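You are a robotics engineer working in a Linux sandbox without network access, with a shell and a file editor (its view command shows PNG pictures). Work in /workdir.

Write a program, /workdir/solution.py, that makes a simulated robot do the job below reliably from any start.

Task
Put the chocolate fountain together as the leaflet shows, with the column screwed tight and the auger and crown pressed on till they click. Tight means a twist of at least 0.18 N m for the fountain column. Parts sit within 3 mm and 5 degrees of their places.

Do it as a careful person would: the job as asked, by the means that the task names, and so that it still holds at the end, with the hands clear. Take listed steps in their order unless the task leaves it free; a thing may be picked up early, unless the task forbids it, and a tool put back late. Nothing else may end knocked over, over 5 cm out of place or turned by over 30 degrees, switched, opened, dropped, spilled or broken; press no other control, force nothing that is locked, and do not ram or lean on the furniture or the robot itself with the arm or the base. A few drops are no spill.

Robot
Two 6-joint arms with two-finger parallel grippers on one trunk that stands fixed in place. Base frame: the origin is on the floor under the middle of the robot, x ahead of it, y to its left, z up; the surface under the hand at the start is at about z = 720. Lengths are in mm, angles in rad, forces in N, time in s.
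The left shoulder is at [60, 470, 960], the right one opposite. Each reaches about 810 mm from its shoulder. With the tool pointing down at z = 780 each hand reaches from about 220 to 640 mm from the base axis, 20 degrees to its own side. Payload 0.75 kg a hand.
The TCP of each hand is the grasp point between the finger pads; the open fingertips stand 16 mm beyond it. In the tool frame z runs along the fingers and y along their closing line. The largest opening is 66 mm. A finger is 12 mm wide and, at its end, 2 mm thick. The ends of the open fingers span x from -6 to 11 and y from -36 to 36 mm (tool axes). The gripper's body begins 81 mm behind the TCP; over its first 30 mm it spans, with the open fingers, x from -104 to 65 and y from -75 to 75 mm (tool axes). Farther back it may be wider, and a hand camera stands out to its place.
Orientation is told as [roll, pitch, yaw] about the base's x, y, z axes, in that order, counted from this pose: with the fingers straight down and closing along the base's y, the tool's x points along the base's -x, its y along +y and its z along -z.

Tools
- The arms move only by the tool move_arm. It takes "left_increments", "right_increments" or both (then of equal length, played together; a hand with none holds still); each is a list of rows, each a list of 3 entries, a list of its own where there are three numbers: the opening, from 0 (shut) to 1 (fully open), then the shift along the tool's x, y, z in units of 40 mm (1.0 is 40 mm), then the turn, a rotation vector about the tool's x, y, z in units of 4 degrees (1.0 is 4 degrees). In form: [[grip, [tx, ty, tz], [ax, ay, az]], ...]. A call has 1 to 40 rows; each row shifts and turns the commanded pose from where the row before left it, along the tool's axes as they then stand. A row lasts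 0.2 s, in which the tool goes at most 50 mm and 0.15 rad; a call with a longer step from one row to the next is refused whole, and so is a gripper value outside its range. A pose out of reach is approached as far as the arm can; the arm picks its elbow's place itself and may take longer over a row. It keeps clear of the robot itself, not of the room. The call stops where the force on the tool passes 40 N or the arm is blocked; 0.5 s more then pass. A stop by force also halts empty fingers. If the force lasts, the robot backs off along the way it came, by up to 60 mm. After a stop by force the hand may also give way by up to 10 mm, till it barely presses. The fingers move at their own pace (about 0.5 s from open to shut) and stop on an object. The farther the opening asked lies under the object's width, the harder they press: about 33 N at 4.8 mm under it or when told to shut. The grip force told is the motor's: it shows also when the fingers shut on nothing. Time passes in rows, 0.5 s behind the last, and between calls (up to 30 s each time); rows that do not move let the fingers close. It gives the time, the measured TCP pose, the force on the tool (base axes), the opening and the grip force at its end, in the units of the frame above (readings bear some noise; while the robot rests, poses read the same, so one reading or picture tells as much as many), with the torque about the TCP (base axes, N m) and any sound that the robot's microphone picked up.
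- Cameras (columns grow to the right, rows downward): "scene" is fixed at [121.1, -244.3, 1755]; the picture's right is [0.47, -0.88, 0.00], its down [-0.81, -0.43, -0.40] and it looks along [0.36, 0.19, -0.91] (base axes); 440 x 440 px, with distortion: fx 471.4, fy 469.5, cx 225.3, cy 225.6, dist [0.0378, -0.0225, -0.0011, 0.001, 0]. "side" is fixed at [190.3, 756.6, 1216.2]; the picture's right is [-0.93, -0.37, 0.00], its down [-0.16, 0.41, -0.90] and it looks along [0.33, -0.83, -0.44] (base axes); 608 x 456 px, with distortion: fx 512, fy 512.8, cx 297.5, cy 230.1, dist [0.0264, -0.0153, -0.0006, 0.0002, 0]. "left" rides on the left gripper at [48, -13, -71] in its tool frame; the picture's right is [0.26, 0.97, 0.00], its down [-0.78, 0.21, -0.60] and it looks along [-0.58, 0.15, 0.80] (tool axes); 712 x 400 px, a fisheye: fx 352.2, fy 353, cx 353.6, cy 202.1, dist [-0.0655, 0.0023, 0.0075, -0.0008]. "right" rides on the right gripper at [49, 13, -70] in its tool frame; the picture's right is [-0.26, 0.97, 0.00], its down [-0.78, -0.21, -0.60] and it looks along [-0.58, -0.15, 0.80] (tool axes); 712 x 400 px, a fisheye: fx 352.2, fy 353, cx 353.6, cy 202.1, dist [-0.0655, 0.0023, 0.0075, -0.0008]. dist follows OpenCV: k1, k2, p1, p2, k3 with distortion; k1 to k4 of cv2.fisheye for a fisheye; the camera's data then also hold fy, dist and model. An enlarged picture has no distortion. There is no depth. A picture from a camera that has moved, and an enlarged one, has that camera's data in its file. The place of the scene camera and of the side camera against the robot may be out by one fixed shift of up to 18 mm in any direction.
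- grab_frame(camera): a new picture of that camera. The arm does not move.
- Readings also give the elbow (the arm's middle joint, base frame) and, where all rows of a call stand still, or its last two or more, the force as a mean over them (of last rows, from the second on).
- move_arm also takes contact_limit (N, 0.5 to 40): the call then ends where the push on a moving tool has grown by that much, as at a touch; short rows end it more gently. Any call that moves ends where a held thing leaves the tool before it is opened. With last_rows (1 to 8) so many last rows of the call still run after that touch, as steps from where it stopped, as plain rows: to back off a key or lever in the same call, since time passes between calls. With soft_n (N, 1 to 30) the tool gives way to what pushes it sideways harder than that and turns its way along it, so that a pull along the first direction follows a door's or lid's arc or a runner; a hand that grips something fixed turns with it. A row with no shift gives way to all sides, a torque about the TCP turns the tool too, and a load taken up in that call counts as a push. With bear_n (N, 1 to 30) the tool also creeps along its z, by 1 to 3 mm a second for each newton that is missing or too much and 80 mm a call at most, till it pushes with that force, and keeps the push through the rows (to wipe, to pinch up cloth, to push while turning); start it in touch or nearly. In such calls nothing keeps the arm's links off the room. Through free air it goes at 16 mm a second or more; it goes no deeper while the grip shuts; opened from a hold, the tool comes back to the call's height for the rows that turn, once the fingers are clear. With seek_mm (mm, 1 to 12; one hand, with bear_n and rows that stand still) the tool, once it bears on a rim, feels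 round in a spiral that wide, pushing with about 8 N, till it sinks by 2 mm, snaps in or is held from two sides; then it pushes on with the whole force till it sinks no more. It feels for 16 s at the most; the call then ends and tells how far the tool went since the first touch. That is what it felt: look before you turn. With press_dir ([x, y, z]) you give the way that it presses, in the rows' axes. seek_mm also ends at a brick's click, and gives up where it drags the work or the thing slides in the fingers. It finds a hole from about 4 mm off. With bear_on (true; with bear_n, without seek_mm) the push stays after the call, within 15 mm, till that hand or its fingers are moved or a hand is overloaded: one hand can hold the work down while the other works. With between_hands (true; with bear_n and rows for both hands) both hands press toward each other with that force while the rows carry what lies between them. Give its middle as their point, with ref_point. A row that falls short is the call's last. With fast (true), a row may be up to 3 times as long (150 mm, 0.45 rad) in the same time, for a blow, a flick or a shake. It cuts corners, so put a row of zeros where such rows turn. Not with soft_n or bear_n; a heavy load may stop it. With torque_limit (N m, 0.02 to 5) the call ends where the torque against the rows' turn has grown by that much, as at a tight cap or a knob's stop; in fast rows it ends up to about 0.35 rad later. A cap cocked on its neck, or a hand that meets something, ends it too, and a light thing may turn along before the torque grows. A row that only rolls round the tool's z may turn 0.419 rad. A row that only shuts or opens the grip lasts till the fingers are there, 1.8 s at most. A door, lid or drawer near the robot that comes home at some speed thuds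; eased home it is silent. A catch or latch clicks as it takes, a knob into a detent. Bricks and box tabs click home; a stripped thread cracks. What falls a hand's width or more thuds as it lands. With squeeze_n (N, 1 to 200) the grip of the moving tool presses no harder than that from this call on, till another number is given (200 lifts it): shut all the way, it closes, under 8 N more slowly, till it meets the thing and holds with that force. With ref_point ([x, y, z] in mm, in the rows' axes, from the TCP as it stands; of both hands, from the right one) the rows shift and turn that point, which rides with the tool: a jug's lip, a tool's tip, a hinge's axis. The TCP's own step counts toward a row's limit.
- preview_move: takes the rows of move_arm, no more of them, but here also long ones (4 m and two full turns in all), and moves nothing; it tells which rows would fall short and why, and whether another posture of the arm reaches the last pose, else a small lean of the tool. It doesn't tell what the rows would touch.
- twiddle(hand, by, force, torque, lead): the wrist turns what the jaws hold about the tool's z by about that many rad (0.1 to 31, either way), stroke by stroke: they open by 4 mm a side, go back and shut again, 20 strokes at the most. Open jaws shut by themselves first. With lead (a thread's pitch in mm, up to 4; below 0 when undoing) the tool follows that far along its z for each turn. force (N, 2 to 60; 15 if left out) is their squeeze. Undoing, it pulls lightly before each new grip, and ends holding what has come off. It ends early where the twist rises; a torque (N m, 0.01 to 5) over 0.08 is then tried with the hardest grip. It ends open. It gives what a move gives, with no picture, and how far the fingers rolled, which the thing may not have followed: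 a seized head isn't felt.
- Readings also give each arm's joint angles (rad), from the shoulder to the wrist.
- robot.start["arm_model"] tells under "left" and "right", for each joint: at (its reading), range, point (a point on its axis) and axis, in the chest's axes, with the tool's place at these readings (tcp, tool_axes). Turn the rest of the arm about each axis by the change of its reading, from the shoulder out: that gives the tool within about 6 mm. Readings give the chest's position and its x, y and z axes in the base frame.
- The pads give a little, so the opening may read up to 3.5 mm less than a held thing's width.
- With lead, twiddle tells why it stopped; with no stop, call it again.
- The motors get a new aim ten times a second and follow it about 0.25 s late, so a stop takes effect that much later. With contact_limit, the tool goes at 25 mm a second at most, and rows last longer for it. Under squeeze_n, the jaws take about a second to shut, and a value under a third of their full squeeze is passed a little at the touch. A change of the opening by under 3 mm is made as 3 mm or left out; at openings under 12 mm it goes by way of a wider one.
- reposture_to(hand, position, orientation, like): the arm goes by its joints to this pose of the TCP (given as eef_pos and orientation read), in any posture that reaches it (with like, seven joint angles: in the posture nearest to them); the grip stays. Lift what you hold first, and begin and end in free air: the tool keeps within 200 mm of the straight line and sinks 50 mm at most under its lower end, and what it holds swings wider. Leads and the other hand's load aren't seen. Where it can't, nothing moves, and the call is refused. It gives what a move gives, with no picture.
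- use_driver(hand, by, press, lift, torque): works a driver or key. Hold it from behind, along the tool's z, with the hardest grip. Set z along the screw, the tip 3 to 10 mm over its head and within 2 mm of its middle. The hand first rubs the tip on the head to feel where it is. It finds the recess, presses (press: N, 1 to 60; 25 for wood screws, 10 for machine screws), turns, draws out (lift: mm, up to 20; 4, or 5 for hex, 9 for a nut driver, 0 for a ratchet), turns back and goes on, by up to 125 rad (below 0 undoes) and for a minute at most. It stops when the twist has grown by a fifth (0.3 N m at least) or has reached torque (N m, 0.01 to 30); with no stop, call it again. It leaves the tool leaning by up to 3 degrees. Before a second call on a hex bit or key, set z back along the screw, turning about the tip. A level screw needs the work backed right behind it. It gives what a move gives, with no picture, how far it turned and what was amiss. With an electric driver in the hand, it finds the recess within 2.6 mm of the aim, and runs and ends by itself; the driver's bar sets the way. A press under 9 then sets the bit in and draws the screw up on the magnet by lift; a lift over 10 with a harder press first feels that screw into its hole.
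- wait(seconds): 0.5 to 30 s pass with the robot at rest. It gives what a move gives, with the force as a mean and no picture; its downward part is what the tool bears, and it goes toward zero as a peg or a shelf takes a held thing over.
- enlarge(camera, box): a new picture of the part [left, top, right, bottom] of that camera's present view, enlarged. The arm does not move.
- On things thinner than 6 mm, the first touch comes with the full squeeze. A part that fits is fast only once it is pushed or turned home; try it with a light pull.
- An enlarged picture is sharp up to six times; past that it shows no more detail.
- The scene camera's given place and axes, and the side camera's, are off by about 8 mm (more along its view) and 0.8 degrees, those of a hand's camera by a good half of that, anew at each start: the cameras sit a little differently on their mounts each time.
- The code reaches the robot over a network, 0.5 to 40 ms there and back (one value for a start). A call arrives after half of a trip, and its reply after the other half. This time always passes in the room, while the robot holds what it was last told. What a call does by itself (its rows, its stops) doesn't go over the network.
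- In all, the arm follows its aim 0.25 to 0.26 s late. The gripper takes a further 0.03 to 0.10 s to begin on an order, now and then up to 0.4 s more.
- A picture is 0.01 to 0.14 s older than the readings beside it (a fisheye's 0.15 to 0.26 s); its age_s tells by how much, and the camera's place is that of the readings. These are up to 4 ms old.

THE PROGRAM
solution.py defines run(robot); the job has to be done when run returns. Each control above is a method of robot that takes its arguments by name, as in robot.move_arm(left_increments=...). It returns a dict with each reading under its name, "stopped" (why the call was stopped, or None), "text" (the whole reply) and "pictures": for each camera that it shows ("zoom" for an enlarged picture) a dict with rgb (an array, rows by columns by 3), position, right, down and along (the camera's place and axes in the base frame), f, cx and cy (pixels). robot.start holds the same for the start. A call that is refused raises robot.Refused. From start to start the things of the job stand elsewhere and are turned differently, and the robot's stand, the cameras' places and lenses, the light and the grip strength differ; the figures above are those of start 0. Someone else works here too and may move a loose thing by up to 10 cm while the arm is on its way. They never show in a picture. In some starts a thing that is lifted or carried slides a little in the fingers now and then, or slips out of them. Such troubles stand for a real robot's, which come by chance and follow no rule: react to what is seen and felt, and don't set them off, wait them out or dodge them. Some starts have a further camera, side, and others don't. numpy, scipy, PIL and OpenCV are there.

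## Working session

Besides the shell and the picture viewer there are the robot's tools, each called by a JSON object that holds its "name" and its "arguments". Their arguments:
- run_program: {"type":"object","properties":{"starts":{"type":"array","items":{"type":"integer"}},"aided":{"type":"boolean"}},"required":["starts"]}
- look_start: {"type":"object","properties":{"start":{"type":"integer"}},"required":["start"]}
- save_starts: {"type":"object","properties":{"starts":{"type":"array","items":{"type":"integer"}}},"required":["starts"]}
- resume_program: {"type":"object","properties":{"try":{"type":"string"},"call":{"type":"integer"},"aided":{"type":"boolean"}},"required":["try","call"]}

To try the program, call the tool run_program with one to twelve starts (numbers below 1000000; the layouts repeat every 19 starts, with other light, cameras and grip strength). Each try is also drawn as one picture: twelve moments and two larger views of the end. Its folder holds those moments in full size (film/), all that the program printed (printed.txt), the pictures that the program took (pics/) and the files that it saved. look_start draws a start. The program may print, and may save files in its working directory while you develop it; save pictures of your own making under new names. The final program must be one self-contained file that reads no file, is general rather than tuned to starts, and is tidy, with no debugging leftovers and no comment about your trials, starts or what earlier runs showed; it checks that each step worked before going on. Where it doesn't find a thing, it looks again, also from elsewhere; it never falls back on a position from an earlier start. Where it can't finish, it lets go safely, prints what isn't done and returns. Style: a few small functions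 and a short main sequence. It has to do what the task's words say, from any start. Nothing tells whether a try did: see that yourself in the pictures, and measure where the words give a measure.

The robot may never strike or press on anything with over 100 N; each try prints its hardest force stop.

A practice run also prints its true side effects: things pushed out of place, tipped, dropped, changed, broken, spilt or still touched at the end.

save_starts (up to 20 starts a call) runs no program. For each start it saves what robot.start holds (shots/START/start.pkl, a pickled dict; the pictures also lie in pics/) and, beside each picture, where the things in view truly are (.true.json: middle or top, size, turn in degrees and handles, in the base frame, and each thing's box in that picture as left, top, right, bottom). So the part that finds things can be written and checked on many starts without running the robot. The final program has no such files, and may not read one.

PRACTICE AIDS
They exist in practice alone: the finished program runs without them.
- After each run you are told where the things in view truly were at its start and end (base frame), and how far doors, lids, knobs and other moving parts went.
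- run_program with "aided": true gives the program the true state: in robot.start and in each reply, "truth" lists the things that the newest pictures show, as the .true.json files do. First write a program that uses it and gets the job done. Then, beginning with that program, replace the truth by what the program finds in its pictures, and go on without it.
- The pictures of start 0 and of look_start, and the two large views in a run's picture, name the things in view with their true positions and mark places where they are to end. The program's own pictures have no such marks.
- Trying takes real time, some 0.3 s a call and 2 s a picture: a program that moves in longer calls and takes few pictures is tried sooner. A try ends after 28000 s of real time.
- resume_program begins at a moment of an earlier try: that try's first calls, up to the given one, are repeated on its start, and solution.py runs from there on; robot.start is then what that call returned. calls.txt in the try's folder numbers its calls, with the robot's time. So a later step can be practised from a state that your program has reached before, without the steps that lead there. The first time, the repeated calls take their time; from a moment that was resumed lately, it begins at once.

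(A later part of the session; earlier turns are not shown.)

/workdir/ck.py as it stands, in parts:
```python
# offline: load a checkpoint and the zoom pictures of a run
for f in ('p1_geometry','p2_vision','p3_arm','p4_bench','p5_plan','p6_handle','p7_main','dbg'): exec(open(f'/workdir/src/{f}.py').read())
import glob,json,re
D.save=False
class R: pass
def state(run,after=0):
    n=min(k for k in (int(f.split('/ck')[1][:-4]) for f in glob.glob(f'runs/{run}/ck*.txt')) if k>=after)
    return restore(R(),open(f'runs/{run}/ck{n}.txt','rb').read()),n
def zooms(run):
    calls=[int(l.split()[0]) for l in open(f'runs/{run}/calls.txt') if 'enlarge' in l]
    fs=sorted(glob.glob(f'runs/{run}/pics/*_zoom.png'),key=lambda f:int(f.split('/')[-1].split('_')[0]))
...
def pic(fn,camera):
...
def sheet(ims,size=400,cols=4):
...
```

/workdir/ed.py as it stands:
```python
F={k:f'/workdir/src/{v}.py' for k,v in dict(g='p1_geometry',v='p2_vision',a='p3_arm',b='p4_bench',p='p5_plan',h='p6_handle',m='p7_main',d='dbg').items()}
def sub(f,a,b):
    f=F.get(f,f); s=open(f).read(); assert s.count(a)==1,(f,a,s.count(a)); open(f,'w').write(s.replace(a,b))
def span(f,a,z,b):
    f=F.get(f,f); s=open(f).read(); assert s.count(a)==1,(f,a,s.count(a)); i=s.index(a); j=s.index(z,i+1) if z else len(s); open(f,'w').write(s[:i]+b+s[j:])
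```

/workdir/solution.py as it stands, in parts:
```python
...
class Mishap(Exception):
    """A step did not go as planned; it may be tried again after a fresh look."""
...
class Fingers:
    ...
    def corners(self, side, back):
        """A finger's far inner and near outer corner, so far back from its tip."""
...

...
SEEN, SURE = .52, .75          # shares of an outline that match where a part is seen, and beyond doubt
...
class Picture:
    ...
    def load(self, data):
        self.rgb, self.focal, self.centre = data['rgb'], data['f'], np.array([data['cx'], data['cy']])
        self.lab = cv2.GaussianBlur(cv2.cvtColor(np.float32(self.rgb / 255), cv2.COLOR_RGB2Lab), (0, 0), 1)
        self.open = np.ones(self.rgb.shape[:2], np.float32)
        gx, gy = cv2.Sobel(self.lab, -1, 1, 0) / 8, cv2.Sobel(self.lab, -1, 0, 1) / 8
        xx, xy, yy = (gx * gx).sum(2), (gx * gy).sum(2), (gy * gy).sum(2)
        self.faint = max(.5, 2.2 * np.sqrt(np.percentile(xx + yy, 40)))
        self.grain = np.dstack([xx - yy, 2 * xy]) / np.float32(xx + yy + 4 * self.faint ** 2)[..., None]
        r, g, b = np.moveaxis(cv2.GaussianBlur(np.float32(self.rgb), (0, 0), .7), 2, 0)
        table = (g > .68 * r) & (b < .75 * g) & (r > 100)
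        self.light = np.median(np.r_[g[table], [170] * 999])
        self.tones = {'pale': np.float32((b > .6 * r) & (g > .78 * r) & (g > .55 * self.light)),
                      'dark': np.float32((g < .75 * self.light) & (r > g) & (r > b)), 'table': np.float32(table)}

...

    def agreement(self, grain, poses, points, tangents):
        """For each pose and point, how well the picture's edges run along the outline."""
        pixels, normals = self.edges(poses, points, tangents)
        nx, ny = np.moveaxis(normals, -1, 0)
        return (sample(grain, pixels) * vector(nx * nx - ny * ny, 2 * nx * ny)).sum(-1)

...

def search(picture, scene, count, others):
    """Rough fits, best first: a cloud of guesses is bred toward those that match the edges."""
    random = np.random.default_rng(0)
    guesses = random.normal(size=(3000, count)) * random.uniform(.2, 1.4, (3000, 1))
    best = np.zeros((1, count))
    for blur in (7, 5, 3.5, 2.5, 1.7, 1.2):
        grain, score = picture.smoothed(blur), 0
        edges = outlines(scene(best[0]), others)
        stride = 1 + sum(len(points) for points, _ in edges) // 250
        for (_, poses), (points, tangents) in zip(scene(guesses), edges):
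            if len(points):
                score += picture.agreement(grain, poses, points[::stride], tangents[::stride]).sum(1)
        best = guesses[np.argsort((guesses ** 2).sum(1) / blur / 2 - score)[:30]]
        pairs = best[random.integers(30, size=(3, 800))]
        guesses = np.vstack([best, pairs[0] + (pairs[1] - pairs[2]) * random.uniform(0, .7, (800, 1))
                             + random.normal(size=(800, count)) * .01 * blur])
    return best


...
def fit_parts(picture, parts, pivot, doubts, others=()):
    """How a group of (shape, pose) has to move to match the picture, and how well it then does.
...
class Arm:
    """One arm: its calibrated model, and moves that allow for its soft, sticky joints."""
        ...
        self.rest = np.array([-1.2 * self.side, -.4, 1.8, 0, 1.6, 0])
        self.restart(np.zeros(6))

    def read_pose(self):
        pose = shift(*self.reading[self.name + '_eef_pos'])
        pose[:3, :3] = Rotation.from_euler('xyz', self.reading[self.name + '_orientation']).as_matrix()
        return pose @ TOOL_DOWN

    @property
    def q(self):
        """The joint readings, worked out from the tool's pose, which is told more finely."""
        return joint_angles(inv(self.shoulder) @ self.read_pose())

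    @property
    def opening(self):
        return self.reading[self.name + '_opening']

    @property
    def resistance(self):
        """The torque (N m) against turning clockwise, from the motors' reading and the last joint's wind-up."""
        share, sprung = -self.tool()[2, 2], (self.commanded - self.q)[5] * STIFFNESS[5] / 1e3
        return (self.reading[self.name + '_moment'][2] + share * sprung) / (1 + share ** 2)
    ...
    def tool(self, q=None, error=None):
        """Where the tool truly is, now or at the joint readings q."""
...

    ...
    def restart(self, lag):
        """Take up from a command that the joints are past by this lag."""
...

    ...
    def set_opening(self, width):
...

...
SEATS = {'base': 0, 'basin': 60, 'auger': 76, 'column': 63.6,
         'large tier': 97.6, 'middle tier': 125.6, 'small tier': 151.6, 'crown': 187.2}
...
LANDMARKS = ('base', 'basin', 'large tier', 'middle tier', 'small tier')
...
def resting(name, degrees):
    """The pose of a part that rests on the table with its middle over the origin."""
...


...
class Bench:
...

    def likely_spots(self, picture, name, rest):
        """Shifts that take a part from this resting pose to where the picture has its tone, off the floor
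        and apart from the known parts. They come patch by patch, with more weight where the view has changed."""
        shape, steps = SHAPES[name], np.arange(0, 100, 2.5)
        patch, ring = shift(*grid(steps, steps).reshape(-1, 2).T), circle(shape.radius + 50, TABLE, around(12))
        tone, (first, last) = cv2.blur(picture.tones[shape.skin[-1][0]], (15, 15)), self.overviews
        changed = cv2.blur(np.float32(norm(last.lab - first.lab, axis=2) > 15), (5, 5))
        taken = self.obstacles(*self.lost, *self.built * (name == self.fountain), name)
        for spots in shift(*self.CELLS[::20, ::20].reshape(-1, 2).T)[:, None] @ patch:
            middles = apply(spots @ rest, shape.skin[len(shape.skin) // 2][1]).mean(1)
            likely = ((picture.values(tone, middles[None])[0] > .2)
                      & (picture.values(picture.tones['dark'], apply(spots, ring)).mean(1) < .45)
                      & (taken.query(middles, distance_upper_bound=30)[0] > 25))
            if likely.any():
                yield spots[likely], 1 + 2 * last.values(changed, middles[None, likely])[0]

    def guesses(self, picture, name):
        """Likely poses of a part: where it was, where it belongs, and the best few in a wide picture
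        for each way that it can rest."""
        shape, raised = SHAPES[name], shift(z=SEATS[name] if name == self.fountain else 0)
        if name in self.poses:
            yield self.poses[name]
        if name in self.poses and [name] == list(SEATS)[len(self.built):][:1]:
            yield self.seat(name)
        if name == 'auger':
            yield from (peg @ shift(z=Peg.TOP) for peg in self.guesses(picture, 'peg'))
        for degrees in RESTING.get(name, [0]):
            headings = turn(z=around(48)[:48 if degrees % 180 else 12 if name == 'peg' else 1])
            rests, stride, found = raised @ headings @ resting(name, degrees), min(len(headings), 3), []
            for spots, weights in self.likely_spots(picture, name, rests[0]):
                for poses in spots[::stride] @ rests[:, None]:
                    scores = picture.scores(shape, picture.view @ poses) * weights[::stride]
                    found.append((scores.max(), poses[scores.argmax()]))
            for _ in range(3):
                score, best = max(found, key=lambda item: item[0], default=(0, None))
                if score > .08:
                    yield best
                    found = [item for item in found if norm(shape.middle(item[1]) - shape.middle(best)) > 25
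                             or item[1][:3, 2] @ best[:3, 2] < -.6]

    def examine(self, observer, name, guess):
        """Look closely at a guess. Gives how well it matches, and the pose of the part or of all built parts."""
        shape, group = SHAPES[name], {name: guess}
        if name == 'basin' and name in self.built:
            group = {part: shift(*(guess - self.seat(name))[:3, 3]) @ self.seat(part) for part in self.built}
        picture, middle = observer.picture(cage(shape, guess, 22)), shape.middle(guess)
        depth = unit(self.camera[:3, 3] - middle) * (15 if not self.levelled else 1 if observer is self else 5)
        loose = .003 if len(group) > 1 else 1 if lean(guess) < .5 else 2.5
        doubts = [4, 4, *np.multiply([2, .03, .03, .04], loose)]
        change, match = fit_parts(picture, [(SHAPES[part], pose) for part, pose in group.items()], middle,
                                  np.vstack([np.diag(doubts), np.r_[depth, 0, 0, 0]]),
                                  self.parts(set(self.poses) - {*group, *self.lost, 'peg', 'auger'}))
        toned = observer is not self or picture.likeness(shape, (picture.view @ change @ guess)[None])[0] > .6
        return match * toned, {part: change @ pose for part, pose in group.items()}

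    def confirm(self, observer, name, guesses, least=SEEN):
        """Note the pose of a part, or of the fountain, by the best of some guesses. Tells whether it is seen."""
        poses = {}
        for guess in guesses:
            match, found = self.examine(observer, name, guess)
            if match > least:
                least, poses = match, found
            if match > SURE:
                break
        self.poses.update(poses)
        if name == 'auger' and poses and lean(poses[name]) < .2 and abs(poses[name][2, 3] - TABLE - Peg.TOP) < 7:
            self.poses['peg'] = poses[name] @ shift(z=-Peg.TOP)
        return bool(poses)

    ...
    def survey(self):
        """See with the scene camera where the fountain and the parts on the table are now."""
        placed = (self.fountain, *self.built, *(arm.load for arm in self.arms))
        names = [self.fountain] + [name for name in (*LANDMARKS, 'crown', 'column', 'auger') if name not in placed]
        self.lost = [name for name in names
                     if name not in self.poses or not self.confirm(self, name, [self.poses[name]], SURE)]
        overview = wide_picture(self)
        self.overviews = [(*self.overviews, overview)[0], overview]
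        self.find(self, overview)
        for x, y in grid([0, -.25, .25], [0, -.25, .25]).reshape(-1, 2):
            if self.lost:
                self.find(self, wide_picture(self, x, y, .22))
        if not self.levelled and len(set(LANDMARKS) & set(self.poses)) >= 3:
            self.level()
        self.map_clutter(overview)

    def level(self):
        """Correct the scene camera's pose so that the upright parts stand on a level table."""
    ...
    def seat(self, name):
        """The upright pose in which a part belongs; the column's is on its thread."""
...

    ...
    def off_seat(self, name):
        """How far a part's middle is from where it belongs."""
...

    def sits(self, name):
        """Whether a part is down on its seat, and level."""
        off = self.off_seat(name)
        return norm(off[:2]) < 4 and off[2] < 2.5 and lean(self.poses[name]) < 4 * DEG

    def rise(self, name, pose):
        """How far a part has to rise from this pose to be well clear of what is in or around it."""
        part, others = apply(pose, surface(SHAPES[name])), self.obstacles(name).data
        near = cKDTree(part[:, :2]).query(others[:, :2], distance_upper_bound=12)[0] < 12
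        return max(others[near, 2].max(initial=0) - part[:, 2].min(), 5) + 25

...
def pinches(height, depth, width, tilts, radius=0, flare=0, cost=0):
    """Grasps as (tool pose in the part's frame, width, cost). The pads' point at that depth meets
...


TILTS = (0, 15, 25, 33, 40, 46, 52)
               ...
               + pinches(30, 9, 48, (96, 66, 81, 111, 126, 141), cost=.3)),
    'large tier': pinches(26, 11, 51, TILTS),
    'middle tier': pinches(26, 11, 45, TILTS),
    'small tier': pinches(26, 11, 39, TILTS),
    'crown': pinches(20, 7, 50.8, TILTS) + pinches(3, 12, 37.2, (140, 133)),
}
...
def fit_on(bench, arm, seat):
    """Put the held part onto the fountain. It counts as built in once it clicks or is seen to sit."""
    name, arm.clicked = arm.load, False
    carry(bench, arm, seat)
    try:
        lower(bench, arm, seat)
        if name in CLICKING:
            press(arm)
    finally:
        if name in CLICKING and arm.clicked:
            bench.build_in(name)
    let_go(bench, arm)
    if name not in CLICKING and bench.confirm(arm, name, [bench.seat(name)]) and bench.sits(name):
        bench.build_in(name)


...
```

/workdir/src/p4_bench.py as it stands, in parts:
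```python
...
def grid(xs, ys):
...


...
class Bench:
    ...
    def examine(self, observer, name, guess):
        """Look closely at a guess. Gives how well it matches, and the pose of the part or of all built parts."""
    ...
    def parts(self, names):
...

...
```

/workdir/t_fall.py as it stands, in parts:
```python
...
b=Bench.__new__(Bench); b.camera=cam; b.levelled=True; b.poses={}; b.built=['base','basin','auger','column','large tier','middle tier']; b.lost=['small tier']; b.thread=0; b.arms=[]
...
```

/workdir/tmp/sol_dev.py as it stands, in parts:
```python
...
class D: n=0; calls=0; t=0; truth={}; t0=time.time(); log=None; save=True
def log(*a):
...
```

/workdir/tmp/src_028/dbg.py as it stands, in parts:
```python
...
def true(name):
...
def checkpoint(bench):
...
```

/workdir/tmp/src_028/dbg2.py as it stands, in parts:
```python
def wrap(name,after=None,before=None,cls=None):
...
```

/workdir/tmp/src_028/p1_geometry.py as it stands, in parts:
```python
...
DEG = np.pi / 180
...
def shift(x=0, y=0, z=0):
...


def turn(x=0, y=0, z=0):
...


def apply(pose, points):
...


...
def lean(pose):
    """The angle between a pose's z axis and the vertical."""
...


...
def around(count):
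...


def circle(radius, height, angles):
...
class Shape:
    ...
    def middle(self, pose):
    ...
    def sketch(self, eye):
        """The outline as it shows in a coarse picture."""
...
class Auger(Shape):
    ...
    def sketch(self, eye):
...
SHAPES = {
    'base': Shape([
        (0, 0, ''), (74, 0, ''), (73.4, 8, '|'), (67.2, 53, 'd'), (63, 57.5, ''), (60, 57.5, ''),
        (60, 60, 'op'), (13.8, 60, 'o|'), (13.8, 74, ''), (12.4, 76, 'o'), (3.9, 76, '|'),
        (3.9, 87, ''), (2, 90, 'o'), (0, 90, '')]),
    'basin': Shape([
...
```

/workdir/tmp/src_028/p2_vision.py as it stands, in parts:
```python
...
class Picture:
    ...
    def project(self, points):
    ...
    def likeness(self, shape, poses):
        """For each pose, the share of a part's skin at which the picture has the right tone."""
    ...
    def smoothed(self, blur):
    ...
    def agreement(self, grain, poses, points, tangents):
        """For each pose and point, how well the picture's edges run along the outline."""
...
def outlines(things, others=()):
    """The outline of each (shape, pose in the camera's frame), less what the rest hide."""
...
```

```bash
cd /workdir && cat > tmp/x.py <<'E'
__name__='x'
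exec(open('/workdir/t_fall.py').read())
def best_few(picture, shape, batches, count):
    found=[]
    for poses, weights in batches:
        scores = picture.scores(shape, picture.view @ poses) * weights
        found.append((scores.max(), poses[scores.argmax()]))
    for _ in range(count):
        score, best = max(found, key=lambda item: item[0], default=(0, None))
        if score > .01:
            print('score',round(score,3),(shape.middle(best)-b.poses['base'][:3,3]).round(),round(lean(best)/DEG))
            yield best
            found = [item for item in found if norm(shape.middle(item[1]) - shape.middle(best)) > 25
                     or item[1][:3, 2] @ best[:3, 2] < .9]
def tumbles(self,name,blur):
    shape,base=SHAPES[name],self.poses['base']
    picture=self.picture(apply(base,circle(130,110,around(12))))
    things=[(s,picture.view@p) for s,p in self.parts(self.built)]
    for (_,pose),(points,_) in zip(things,outlines(things)):
        for point in apply(pose,points): cv2.circle(picture.open,np.int32(picture.project(point)+.5),3,0,-1)
    picture.grain=picture.smoothed(blur)
    spots=grid(*[np.arange(-90,91,4)]*2).reshape(-1,2); spots=base@shift(*spots[norm(spots,axis=1)<90].T,110)
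    tilts=[turn(z=a)@turn(y=t)@shift(z=-shape.height/2) for t in np.linspace(0,np.pi,16) for a in around(1+int(30*np.sin(t)))]
    print(len(spots),len(tilts))
    return best_few(picture,shape,((spots@t,1) for t in tilts),5)
D.k=787
for blur in (2,4):
  t=time.time()
  for g in tumbles(b,'small tier',blur):
    m,r=b.examine(b,'small tier',g); T=r['small tier']; print('   ',round(m,2),SHAPES['small tier'].middle(T)-b.poses['base'][:3,3],round(lean(T)/DEG,1),round(time.time()-t,1))
E
python3 tmp/x.py | grep -v fit
```

```text
1576 294
score 0.225 [ 26. -70. 110.] 108
    0.38 [ 23.57 -71.14 109.42] 108.5 4.0
score 0.214 [-62. -30. 110.] 120
    0.46 [-58.98 -26.32 110.38] 129.9 4.2
score 0.204 [ -2. -78. 110.] 96
    0.35 [ -2.11 -76.45 109.76] 98.1 4.4
score 0.198 [-66.  10. 110.] 96
    0.0 [-68.49   6.74 109.22] 98.3 4.7
score 0.198 [ 34.  70. 110.] 96
    0.34 [ 34.71  68.84 109.92] 97.6 4.9
1576 294
score 0.202 [-62. -30. 110.] 120
    0.46 [-58.98 -26.32 110.38] 129.9 3.8
score 0.194 [-78.  10. 110.] 108
    0.46 [-78.5    9.28 109.9 ] 107.1 4.0
score 0.185 [ -2. -78. 110.] 96
    0.35 [ -2.11 -76.45 109.76] 98.1 4.2
score 0.17 [ 26. -70. 110.] 108
    0.38 [ 23.57 -71.14 109.42] 108.5 4.5
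score 0.168 [-50.  66. 110.] 96
    0.29 [-49.61  71.24 111.36] 97.3 4.7
```

```bash
cd /workdir && python3 - <<'E'
s=open('tmp/x.py').read()
s=s.replace("scores = picture.scores(shape, picture.view @ poses) * weights","P=picture.view@poses; pts,tg=shape.sketch(inv(P[len(P)//2])[:3,3]); k=1+len(pts)//90; scores=picture.agreement(picture.grain,P,pts[::k],tg[::k]).mean(1)*picture.likeness(shape,P)*len(pts)**.5/20")
s=s.replace("    picture.grain=picture.smoothed(blur)\n","    picture.grain=picture.smoothed(blur); g=norm(picture.smoothed(.5),axis=2); sheet([picture.rgb,np.uint8(np.dstack([g,g,g])*255)],440,2)\n")
open('tmp/x.py','w').write(s)
E
python3 tmp/x.py | grep -v fit
```

```text
1576 294
score 0.209 [-54. -18. 110.] 96
    0.0 [-63.24 -25.05 107.57] 101.8 4.4
score 0.195 [ 46.  70. 110.] 72
    0.15 [ 46.4   70.12 109.85] 74.3 4.6
score 0.187 [-18.  38. 110.] 120
    0.58 [-20.17  34.74 109.17] 119.1 4.7
score 0.187 [ 54.  26. 110.] 72
    0.4 [ 53.63  26.13 109.86] 70.7 5.0
score 0.182 [-30.  54. 110.] 72
    0.81 [-29.88  55.63 110.4 ] 71.4 5.3
1576 294
score 0.195 [-54. -18. 110.] 96
    0.0 [-63.24 -25.05 107.57] 101.8 4.4
score 0.178 [ 46.  70. 110.] 72
    0.15 [ 46.4   70.12 109.85] 74.3 4.7
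score 0.163 [-18.  38. 110.] 120
    0.58 [-20.17  34.74 109.17] 119.1 4.9
score 0.154 [-66.  10. 110.] 96
    0.0 [-68.49   6.74 109.22] 98.3 5.1
score 0.151 [-58. -30. 110.] 132
    0.5 [-55.28 -31.76 110.07] 130.7 5.4
```

View /workdir/tmp/a.png

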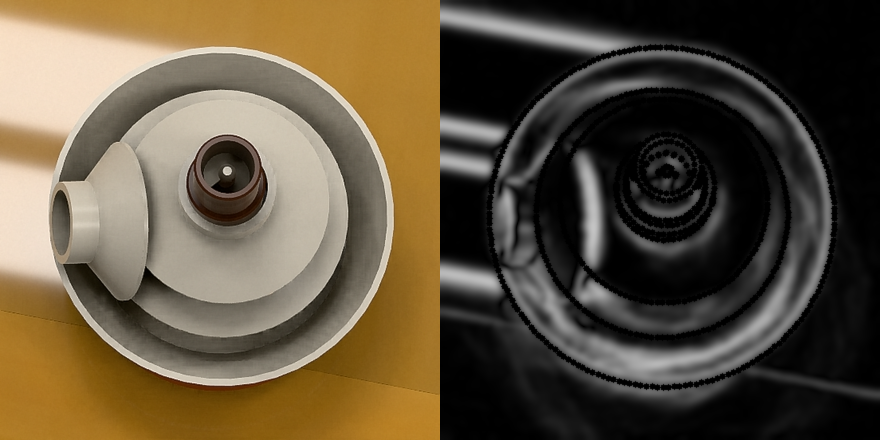

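```bash
cd /workdir && python3 - <<'E'
s=open('tmp/x.py').read()
s=s.replace("    picture.grain=picture.smoothed(blur); g=norm(picture.smoothed(.5),axis=2);","    st=np.sqrt((cv2.Sobel(picture.lab,-1,1,0)**2+cv2.Sobel(picture.lab,-1,0,1)**2).sum(2)); picture.open*=st>1.4*cv2.blur(st,(7,7))\n    g=norm(picture.smoothed(.5),axis=2); picture.grain=picture.smoothed(blur);").replace("(2,4)","(1.5,2.5,4)")
open('tmp/x.py','w').write(s)
E
python3 tmp/x.py | grep -v fit
```

```text
1576 294
score 0.099 [-66.   6. 110.] 96
    0.0 [-68.52   5.8  109.87] 98.3 4.6
score 0.096 [ 54.  26. 110.] 72
    0.4 [ 53.63  26.13 109.86] 70.7 4.9
score 0.095 [ 58. -14. 110.] 72
    0.38 [ 57.94 -10.17 109.49] 79.9 5.2
score 0.094 [-18.  62. 110.] 84
    0.37 [-29.15  57.58 104.86] 97.9 5.4
score 0.092 [ 34.  70. 110.] 96
    0.34 [ 34.71  68.84 109.92] 97.6 5.6
1576 294
score 0.077 [  2.  62. 110.] 84
    0.37 [  2.62  61.17 109.77] 86.7 3.9
score 0.076 [ 54.  26. 110.] 72
    0.4 [ 53.63  26.13 109.86] 70.7 4.2
score 0.074 [ 58. -14. 110.] 72
    0.38 [ 57.94 -10.17 109.49] 79.9 4.4
score 0.072 [-66.   6. 110.] 96
    0.0 [-68.52   5.8  109.87] 98.3 4.6
score 0.07 [ 34.  70. 110.] 96
    0.34 [ 34.71  68.84 109.92] 97.6 4.8
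1576 294
score 0.058 [  2.  62. 110.] 84
    0.37 [  2.62  61.17 109.77] 86.7 3.9
score 0.054 [ 54.  26. 110.] 72
    0.4 [ 53.63  26.13 109.86] 70.7 4.2
score 0.053 [ 58. -14. 110.] 72
    0.38 [ 57.94 -10.17 109.49] 79.9 4.4
score 0.053 [-62.  18. 110.] 96
    0.44 [-63.73  18.1  110.13] 93.8 4.6
score 0.051 [-30.  54. 110.] 72
    0.81 [-29.88  55.63 110.4 ] 71.4 4.9
```

View /workdir/tmp/a.png

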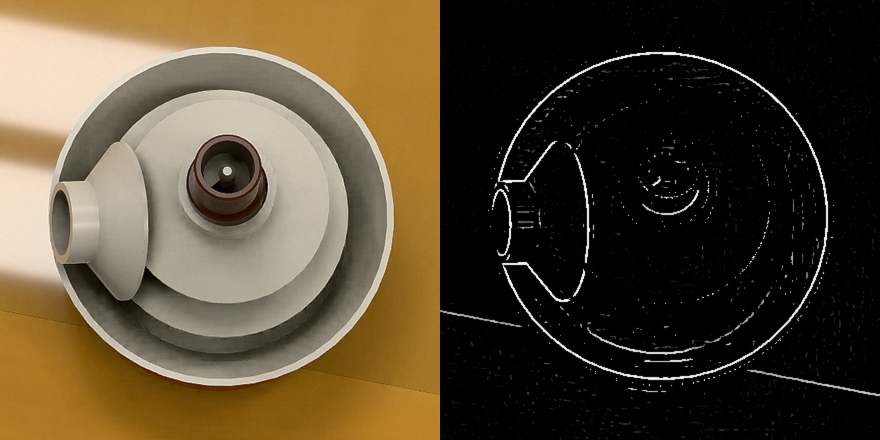

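```bash
cd /workdir && sed -i 's/+.5),3,0,-1)/+.5),7,0,-1)/; s/(1.5,2.5,4)/(2.5,4)/' tmp/x.py && python3 tmp/x.py | grep -v fit; python3 - <<'E'
s=open('/workdir/tmp/x.py').read()
s=s.replace("P=picture.view@poses; pts,tg=shape.sketch(inv(P[len(P)//2])[:3,3]); k=1+len(pts)//90; scores=picture.agreement(picture.grain,P,pts[::k],tg[::k]).mean(1)*picture.likeness(shape,P)*len(pts)**.5/20","scores = picture.scores(shape, picture.view @ poses) * weights")
open('/workdir/tmp/y.py','w').write(s)
E
python3 tmp/y.py | grep -v fit
```

```text
1576 294
score 0.065 [-62. -22. 110.] 96
    0.0 [-62.57 -27.57 109.09] 101.3 4.6
score 0.064 [-66.   6. 110.] 96
    0.0 [-68.52   5.8  109.87] 98.3 4.8
score 0.057 [-30.  54. 110.] 72
    0.81 [-29.88  55.63 110.4 ] 71.4 5.0
score 0.05 [-30.  54. 110.] 108
    0.64 [-29.85  55.37 110.97] 104.3 5.3
score 0.049 [-34. -58. 110.] 132
    0.5 [-33.92 -58.22 110.16] 132.2 5.5
1576 294
score 0.048 [-62. -22. 110.] 96
    0.0 [-62.57 -27.57 109.09] 101.3 4.0
score 0.046 [-66.   6. 110.] 96
    0.0 [-68.52   5.8  109.87] 98.3 4.2
score 0.043 [-30.  54. 110.] 72
    0.81 [-29.88  55.63 110.4 ] 71.4 4.5
score 0.038 [-30.  54. 110.] 108
    0.64 [-29.85  55.37 110.97] 104.3 4.7
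score 0.037 [-22.  38. 110.] 120
    0.57 [-20.85  34.89 110.09] 119.7 4.9
1576 294
score 0.078 [ 26. -70. 110.] 108
    0.38 [ 23.57 -71.14 109.42] 108.5 3.9
score 0.076 [-62. -22. 110.] 96
    0.0 [-62.57 -27.57 109.09] 101.3 4.2
score 0.07 [-66.   6. 110.] 96
    0.0 [-68.52   5.8  109.87] 98.3 4.4
score 0.065 [-50. -58. 110.] 120
    0.0 [-42.75 -47.3  111.96] 113.7 4.6
score 0.061 [-22. -70. 110.] 120
    0.0 [-19.38 -59.09 110.7 ] 113.5 4.9
1576 294
score 0.055 [-62. -22. 110.] 96
    0.0 [-62.57 -27.57 109.09] 101.3 3.7
score 0.054 [ 26. -70. 110.] 108
    0.38 [ 23.57 -71.14 109.42] 108.5 3.9
score 0.051 [-66.   6. 110.] 96
    0.0 [-68.52   5.8  109.87] 98.3 4.1
score 0.048 [-50. -58. 110.] 120
    0.0 [-42.75 -47.3  111.96] 113.7 4.3
score 0.048 [-22. -70. 110.] 120
    0.0 [-19.38 -59.09 110.7 ] 113.5 4.5
```

```bash
cd /workdir && python3 - <<'E'
for f in ('x','y'):
    s=open(f'/workdir/tmp/{f}.py').read()
    i=s.index("    things=[(s,"); j=s.index("    st=np.sqrt")
    s=s[:i]+"""    for part,pose in self.parts(self.built[1:]):
        rings=[picture.project(apply(picture.view@pose,circle(r,z,around(90)))) for r,z in part.corners]
        cv2.polylines(picture.open,np.int32(np.round(rings)),True,0,5)
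"""+s[j:]
    open(f'/workdir/tmp/{f}.py','w').write(s)
E
python3 tmp/y.py | grep -v fit;python3 tmp/x.py | grep -v fit
```

```text
1576 294
score 0.046 [-30.  54. 110.] 108
    0.64 [-29.85  55.37 110.97] 104.3 3.6
score 0.039 [-30.  54. 110.] 72
    0.81 [-29.88  55.63 110.4 ] 71.4 3.9
score 0.037 [-26.  54. 110.] 144
    0.33 [-26.06  54.1  110.2 ] 143.9 4.0
score 0.037 [-18.  30. 110.] 108
    0.93 [-18.75  30.95 109.25] 109.1 4.1
score 0.036 [-18.  46. 110.] 132
    0.34 [-18.01  45.83 109.89] 133.0 4.3
1576 294
score 0.032 [-30.  50. 110.] 84
    0.76 [-30.06  55.49 111.42] 71.5 3.6
score 0.028 [-26.  54. 110.] 144
    0.33 [-26.06  54.1  110.2 ] 143.9 3.7
score 0.027 [-42.  10. 110.] 84
    0.41 [-40.3    9.51 109.73] 81.9 3.9
score 0.027 [-18.  46. 110.] 132
    0.34 [-18.01  45.83 109.89] 133.0 4.1
score 0.027 [-18.  30. 110.] 108
    0.93 [-18.75  30.95 109.25] 109.1 4.2
1576 294
score 0.049 [-26.  54. 110.] 84
    0.77 [-29.9   55.59 110.48] 71.5 4.5
score 0.045 [-22.  38. 110.] 120
    0.57 [-20.85  34.89 110.09] 119.7 4.7
score 0.043 [  2.  26. 110.] 96
    0.08 [  1.74  25.31 109.81] 95.9 4.8
score 0.042 [  2.  46. 110.] 84
    0.39 [  1.06  46.31 109.54] 80.7 5.0
score 0.036 [-34.  62. 110.] 48
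    0.54 [-29.75  55.11 110.99] 68.2 5.3
1576 294
score 0.038 [-30.  54. 110.] 72
    0.63 [-30.09  54.83 113.03] 68.8 4.1
score 0.037 [-22.  38. 110.] 120
    0.57 [-20.85  34.89 110.09] 119.7 4.2
score 0.033 [ -6.  22. 110.] 96
    0.0 [ -6.  22. 110.] 96.0 4.3
score 0.031 [-30.  54. 110.] 108
    0.64 [-29.85  55.37 110.97] 104.3 4.5
score 0.03 [  2.  46. 110.] 84
    0.39 [  1.06  46.31 109.54] 80.7 4.7
```

View /workdir/tmp/a.png

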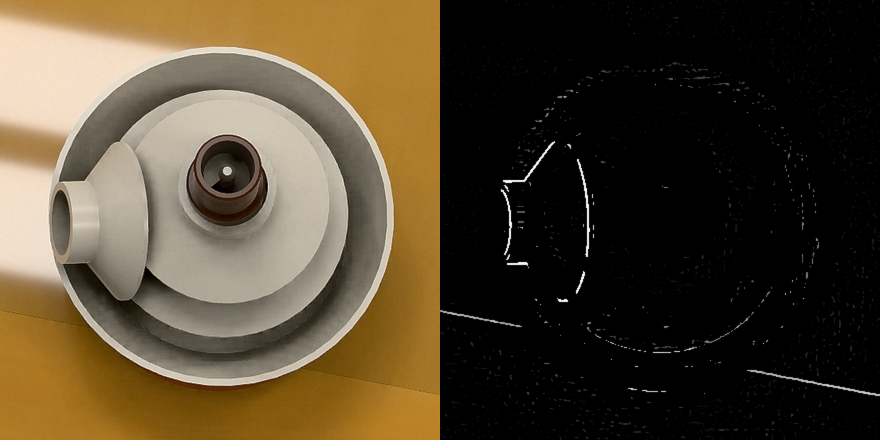

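```bash
cd /workdir && python3 - <<'E'
from ed import *
sub('v','''        self.grain = np.dstack([xx - yy, 2 * xy]) / np.float32(xx + yy + 4 * self.faint ** 2)[..., None]
''','''        self.grain = np.dstack([xx - yy, 2 * xy]) / np.float32(xx + yy + 4 * self.faint ** 2)[..., None]
        self.sharp = np.sqrt(xx + yy) > 1.4 * cv2.blur(np.sqrt(xx + yy), (7, 7))
''')
sub('v','''    def agreement(self, grain''','''    def disregard(self, parts):
        """Keep only those edges in the grain that are sharp, and are no circles of these (shape, pose)."""
        for shape, pose in parts:
            rings = self.project(apply(self.view @ pose, circle(*shape.corners.T[..., None], around(90))))
            cv2.polylines(self.open, np.int32(rings.round()), True, 0, 5)
        self.open *= self.sharp
        self.grain = 4 * self.smoothed(2.5)

    def agreement(self, grain''')
sub('v','''def search(picture''','''def best_few(picture, shape, batches, count):
    """The few poses of a part that match best and are unlike each other, out of batches of (poses, weights)."""
    found = []
    for poses, weights in batches:
        scores = picture.scores(shape, picture.view @ poses) * weights
        found.append((scores.max(), poses[scores.argmax()]))
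    for _ in range(count):
        score, best = max(found, key=lambda item: item[0], default=(0, None))
        if score > .08:
            yield best
            found = [item for item in found if norm(shape.middle(item[1]) - shape.middle(best)) > 25
                     or item[1][:3, 2] @ best[:3, 2] < alike]


def search(picture''')
sub('v','def best_few(picture, shape, batches, count):','def best_few(picture, shape, batches, count, apart):')
sub('v','''are unlike each other, out of batches of (poses, weights)."""''','''lie apart, in place or by that angle,
    out of batches of (poses, weights)."""''')
sub('v','best[:3, 2] < alike]','best[:3, 2] < np.cos(apart)]')
span('b','''            rests, stride, found = raised''','''    def examine(''','''            rests, stride = raised @ headings @ resting(name, degrees), min(len(headings), 3)
            batches = ((spots[::stride] @ rest, weights[::stride])
                       for spots, weights in self.likely_spots(picture, name, rests[0]) for rest in rests)
            yield from best_few(picture, shape, batches, 3, 127 * DEG)

    def tumbles(self, name):
        """Likely poses of a part that has fallen onto the fountain, where it may lie any way up."""
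        shape, centre = SHAPES[name], self.poses['base'] @ shift(z=85 if name == 'auger' else 110)
        picture = self.picture(apply(centre, circle(130, 0, around(12))))
        picture.disregard(self.parts(self.built[1:] or self.built))
        spots = centre @ shift(*grid(*[np.arange(-84, 85, 4)] * 2).reshape(-1, 2).T)
        batches = ((spots @ turn(z=heading) @ turn(y=tilt) @ shift(z=-shape.height / 2), 1)
                   for tilt in np.linspace(0, np.pi, 16) for heading in around(1 + int(40 * np.sin(tilt))))
        return best_few(picture, shape, batches, 10, 20 * DEG)

''')
sub('b','''        if name in self.poses and [name] == list(SEATS)[len(self.built):][:1]:''','''        if name in self.poses and name == self.due:''')
sub('b','''    def likely_spots(''','''    @property
    def due(self):
        """The part whose turn it is."""
        return next((name for name in SEATS if name not in self.built), None)

    def likely_spots(''')
span('b','''        change, match = fit_parts(picture, [(SHAPES[part], pose) for part, pose in group''','''    def confirm(''','''        others = self.parts(set(self.poses) - {*group, *self.lost, 'peg', 'auger'})
        change, match = fit_parts(picture, [(SHAPES[part], pose) for part, pose in group.items()], middle,
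                                  np.vstack([np.diag(doubts), np.r_[depth, 0, 0, 0]]), others)
        toned = observer is not self or picture.likeness(shape, (picture.view @ change @ guess)[None])[0] > .6
        match *= toned * min(1, 2 * exposure(picture, shape, change @ guess, others))
        return match, {part: change @ pose for part, pose in group.items()}

''')
sub('v','''def best_few(''','''def exposure(picture, shape, pose, others):
    """The share of a part's outline that the other (shape, pose) leave in view."""
    part, *others = [(shape, picture.view @ pose) for shape, pose in ((shape, pose), *others)]
    return len(outlines([part], others)[0][0]) / len(outlines([part])[0][0])


def best_few(''')
sub('b','''        if not self.levelled and len(set(LANDMARKS)''','''        if self.levelled and self.due in self.lost and self.fountain not in self.lost:
            if self.confirm(self, self.due, self.tumbles(self.due)):
                self.lost.remove(self.due)
        if not self.levelled and len(set(LANDMARKS)''')
span('b','''    def sits(self''','''    def rise(''','''    def sits(self, observer, name):
        """Whether a fresh look shows a part down on its seat, and level."""
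        least = SEEN if name == 'column' else SURE
        if norm(self.off_seat(name)) > 25 or not self.confirm(observer, name, [self.seat(name)], least):
            return False
        off = self.off_seat(name)
        return norm(off[:2]) < 4 and -9 < off[2] < 2.5 and lean(self.poses[name]) < 4 * DEG

''')
sub('h',"bench.confirm(arm, name, [bench.seat(name)]) and bench.sits(name):","bench.sits(arm, name):")
sub('m',"bench.sits(name):","bench.sits(bench, name):")
sub('p','''    'large tier': pinches(26, 11, 51, TILTS),
    'middle tier': pinches(26, 11, 45, TILTS),
    'small tier': pinches(26, 11, 39, TILTS),
''','''    **{name: pinches(26, 11, width, TILTS) + pinches(27, 11, width, (62, 72), cost=6)
       for name, width in (('large tier', 51), ('middle tier', 45), ('small tier', 39))},
''')
E
cat > src/dbg5.py <<'E'
# injected drops over the fountain
_send=Arm.send; _carry=carry; D.carry=None; D.drop=None
def carry(b,a,p):
    if D.drop is None:
        D.rng=np.random.default_rng(int(abs(np.sum(b.robot.start['pictures']['scene']['position']))*10)); L=list(SEATS)[2:]; D.drop=L[D.rng.integers(0,5):]; log('DROPS',D.drop)
    D.carry=p if norm((p-b.seat(a.load))[:3,3])<5 else None
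    try: _carry(b,a,p)
    finally: D.carry=None
def send(s,postures,**o):
    if D.carry is not None and s.load in D.drop:
        D.drop.remove(s.load); d=norm((s.tool(np.array(postures))@s.held-D.carry)[:,:2,3],axis=1); k=1+abs(d-D.rng.uniform(10,75)).argmin(); _send(s,postures[:k]); s.grip=min(1,(s.opening+10)/66)
        try: _send(s,postures[k-1:k]*3)
        except Mishap: pass
        s.set_opening(0); s.restart(np.zeros(6)); raise Mishap('INJECTED %s %s'%(s.load,(s.load_pose-D.carry)[:3,3].round()))
    _send(s,postures,**o)
Arm.send=send
wrap('survey',lambda r,b:[log('   TRUE',n,true(n),true('base')[0]) for n in b.lost],cls=Bench)
wrap('plan',before=lambda b,n:log('FROM',n,SHAPES[n].middle(b.poses[n]).round(),round(lean(b.poses[n])/DEG),true(n)))
wrap('tumbles',before=lambda b,n:(checkpoint(b),log('TUMBLES',n)),cls=Bench)
D.bad=0
_lf=look_for
def look_for(b,*n):
    if D.bad>=1 or D.t>2000: raise Mishap('late')
    try: _lf(b,*n)
    except Mishap as e:
        D.bad+='not found' in str(e); raise
E
cat > tmp/x.py <<'E'
__name__='x'
exec(open('/workdir/t_fall.py').read())
D.k=787; t=time.time()
for g in b.tumbles('small tier'):
    m,r=b.examine(b,'small tier',g); T=r['small tier']; print('   ',round(m,2),SHAPES['small tier'].middle(T)-b.poses['base'][:3,3],round(lean(T)/DEG,1),round(time.time()-t,1))
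D.k=767
for n in ('small tier','crown'):
  for g in b.tumbles(n):
    m,r=b.examine(b,n,g); print(n,round(m,2))
E
python3 tmp/x.py | grep -v fit; ./mkd dbg dbg2 dbg5; python3 -m py_compile solution.py
```

```text
    0.54 [-21.63  34.24 110.82] 119.4 5.0
    0.77 [-29.98  55.53 111.  ] 71.6 5.3
    0.31 [ -8.8   45.99 109.43] 166.7 5.4
    0.28 [ -0.86  79.35 109.63] 169.1 5.6
    0.32 [-30.51  51.75 110.8 ] 146.9 5.7
    0.34 [-18.52  56.12 112.29] 140.0 5.9
    0.25 [-26.04  13.29 110.44] 85.6 6.0
    0.33 [-22.58  44.57 109.67] 133.2 6.2
    0.3 [-16.8   51.46 109.44] 81.5 6.4
    0.41 [-35.1   70.08 110.31] 95.8 6.5
small tier 0.4
crown 0.49
```

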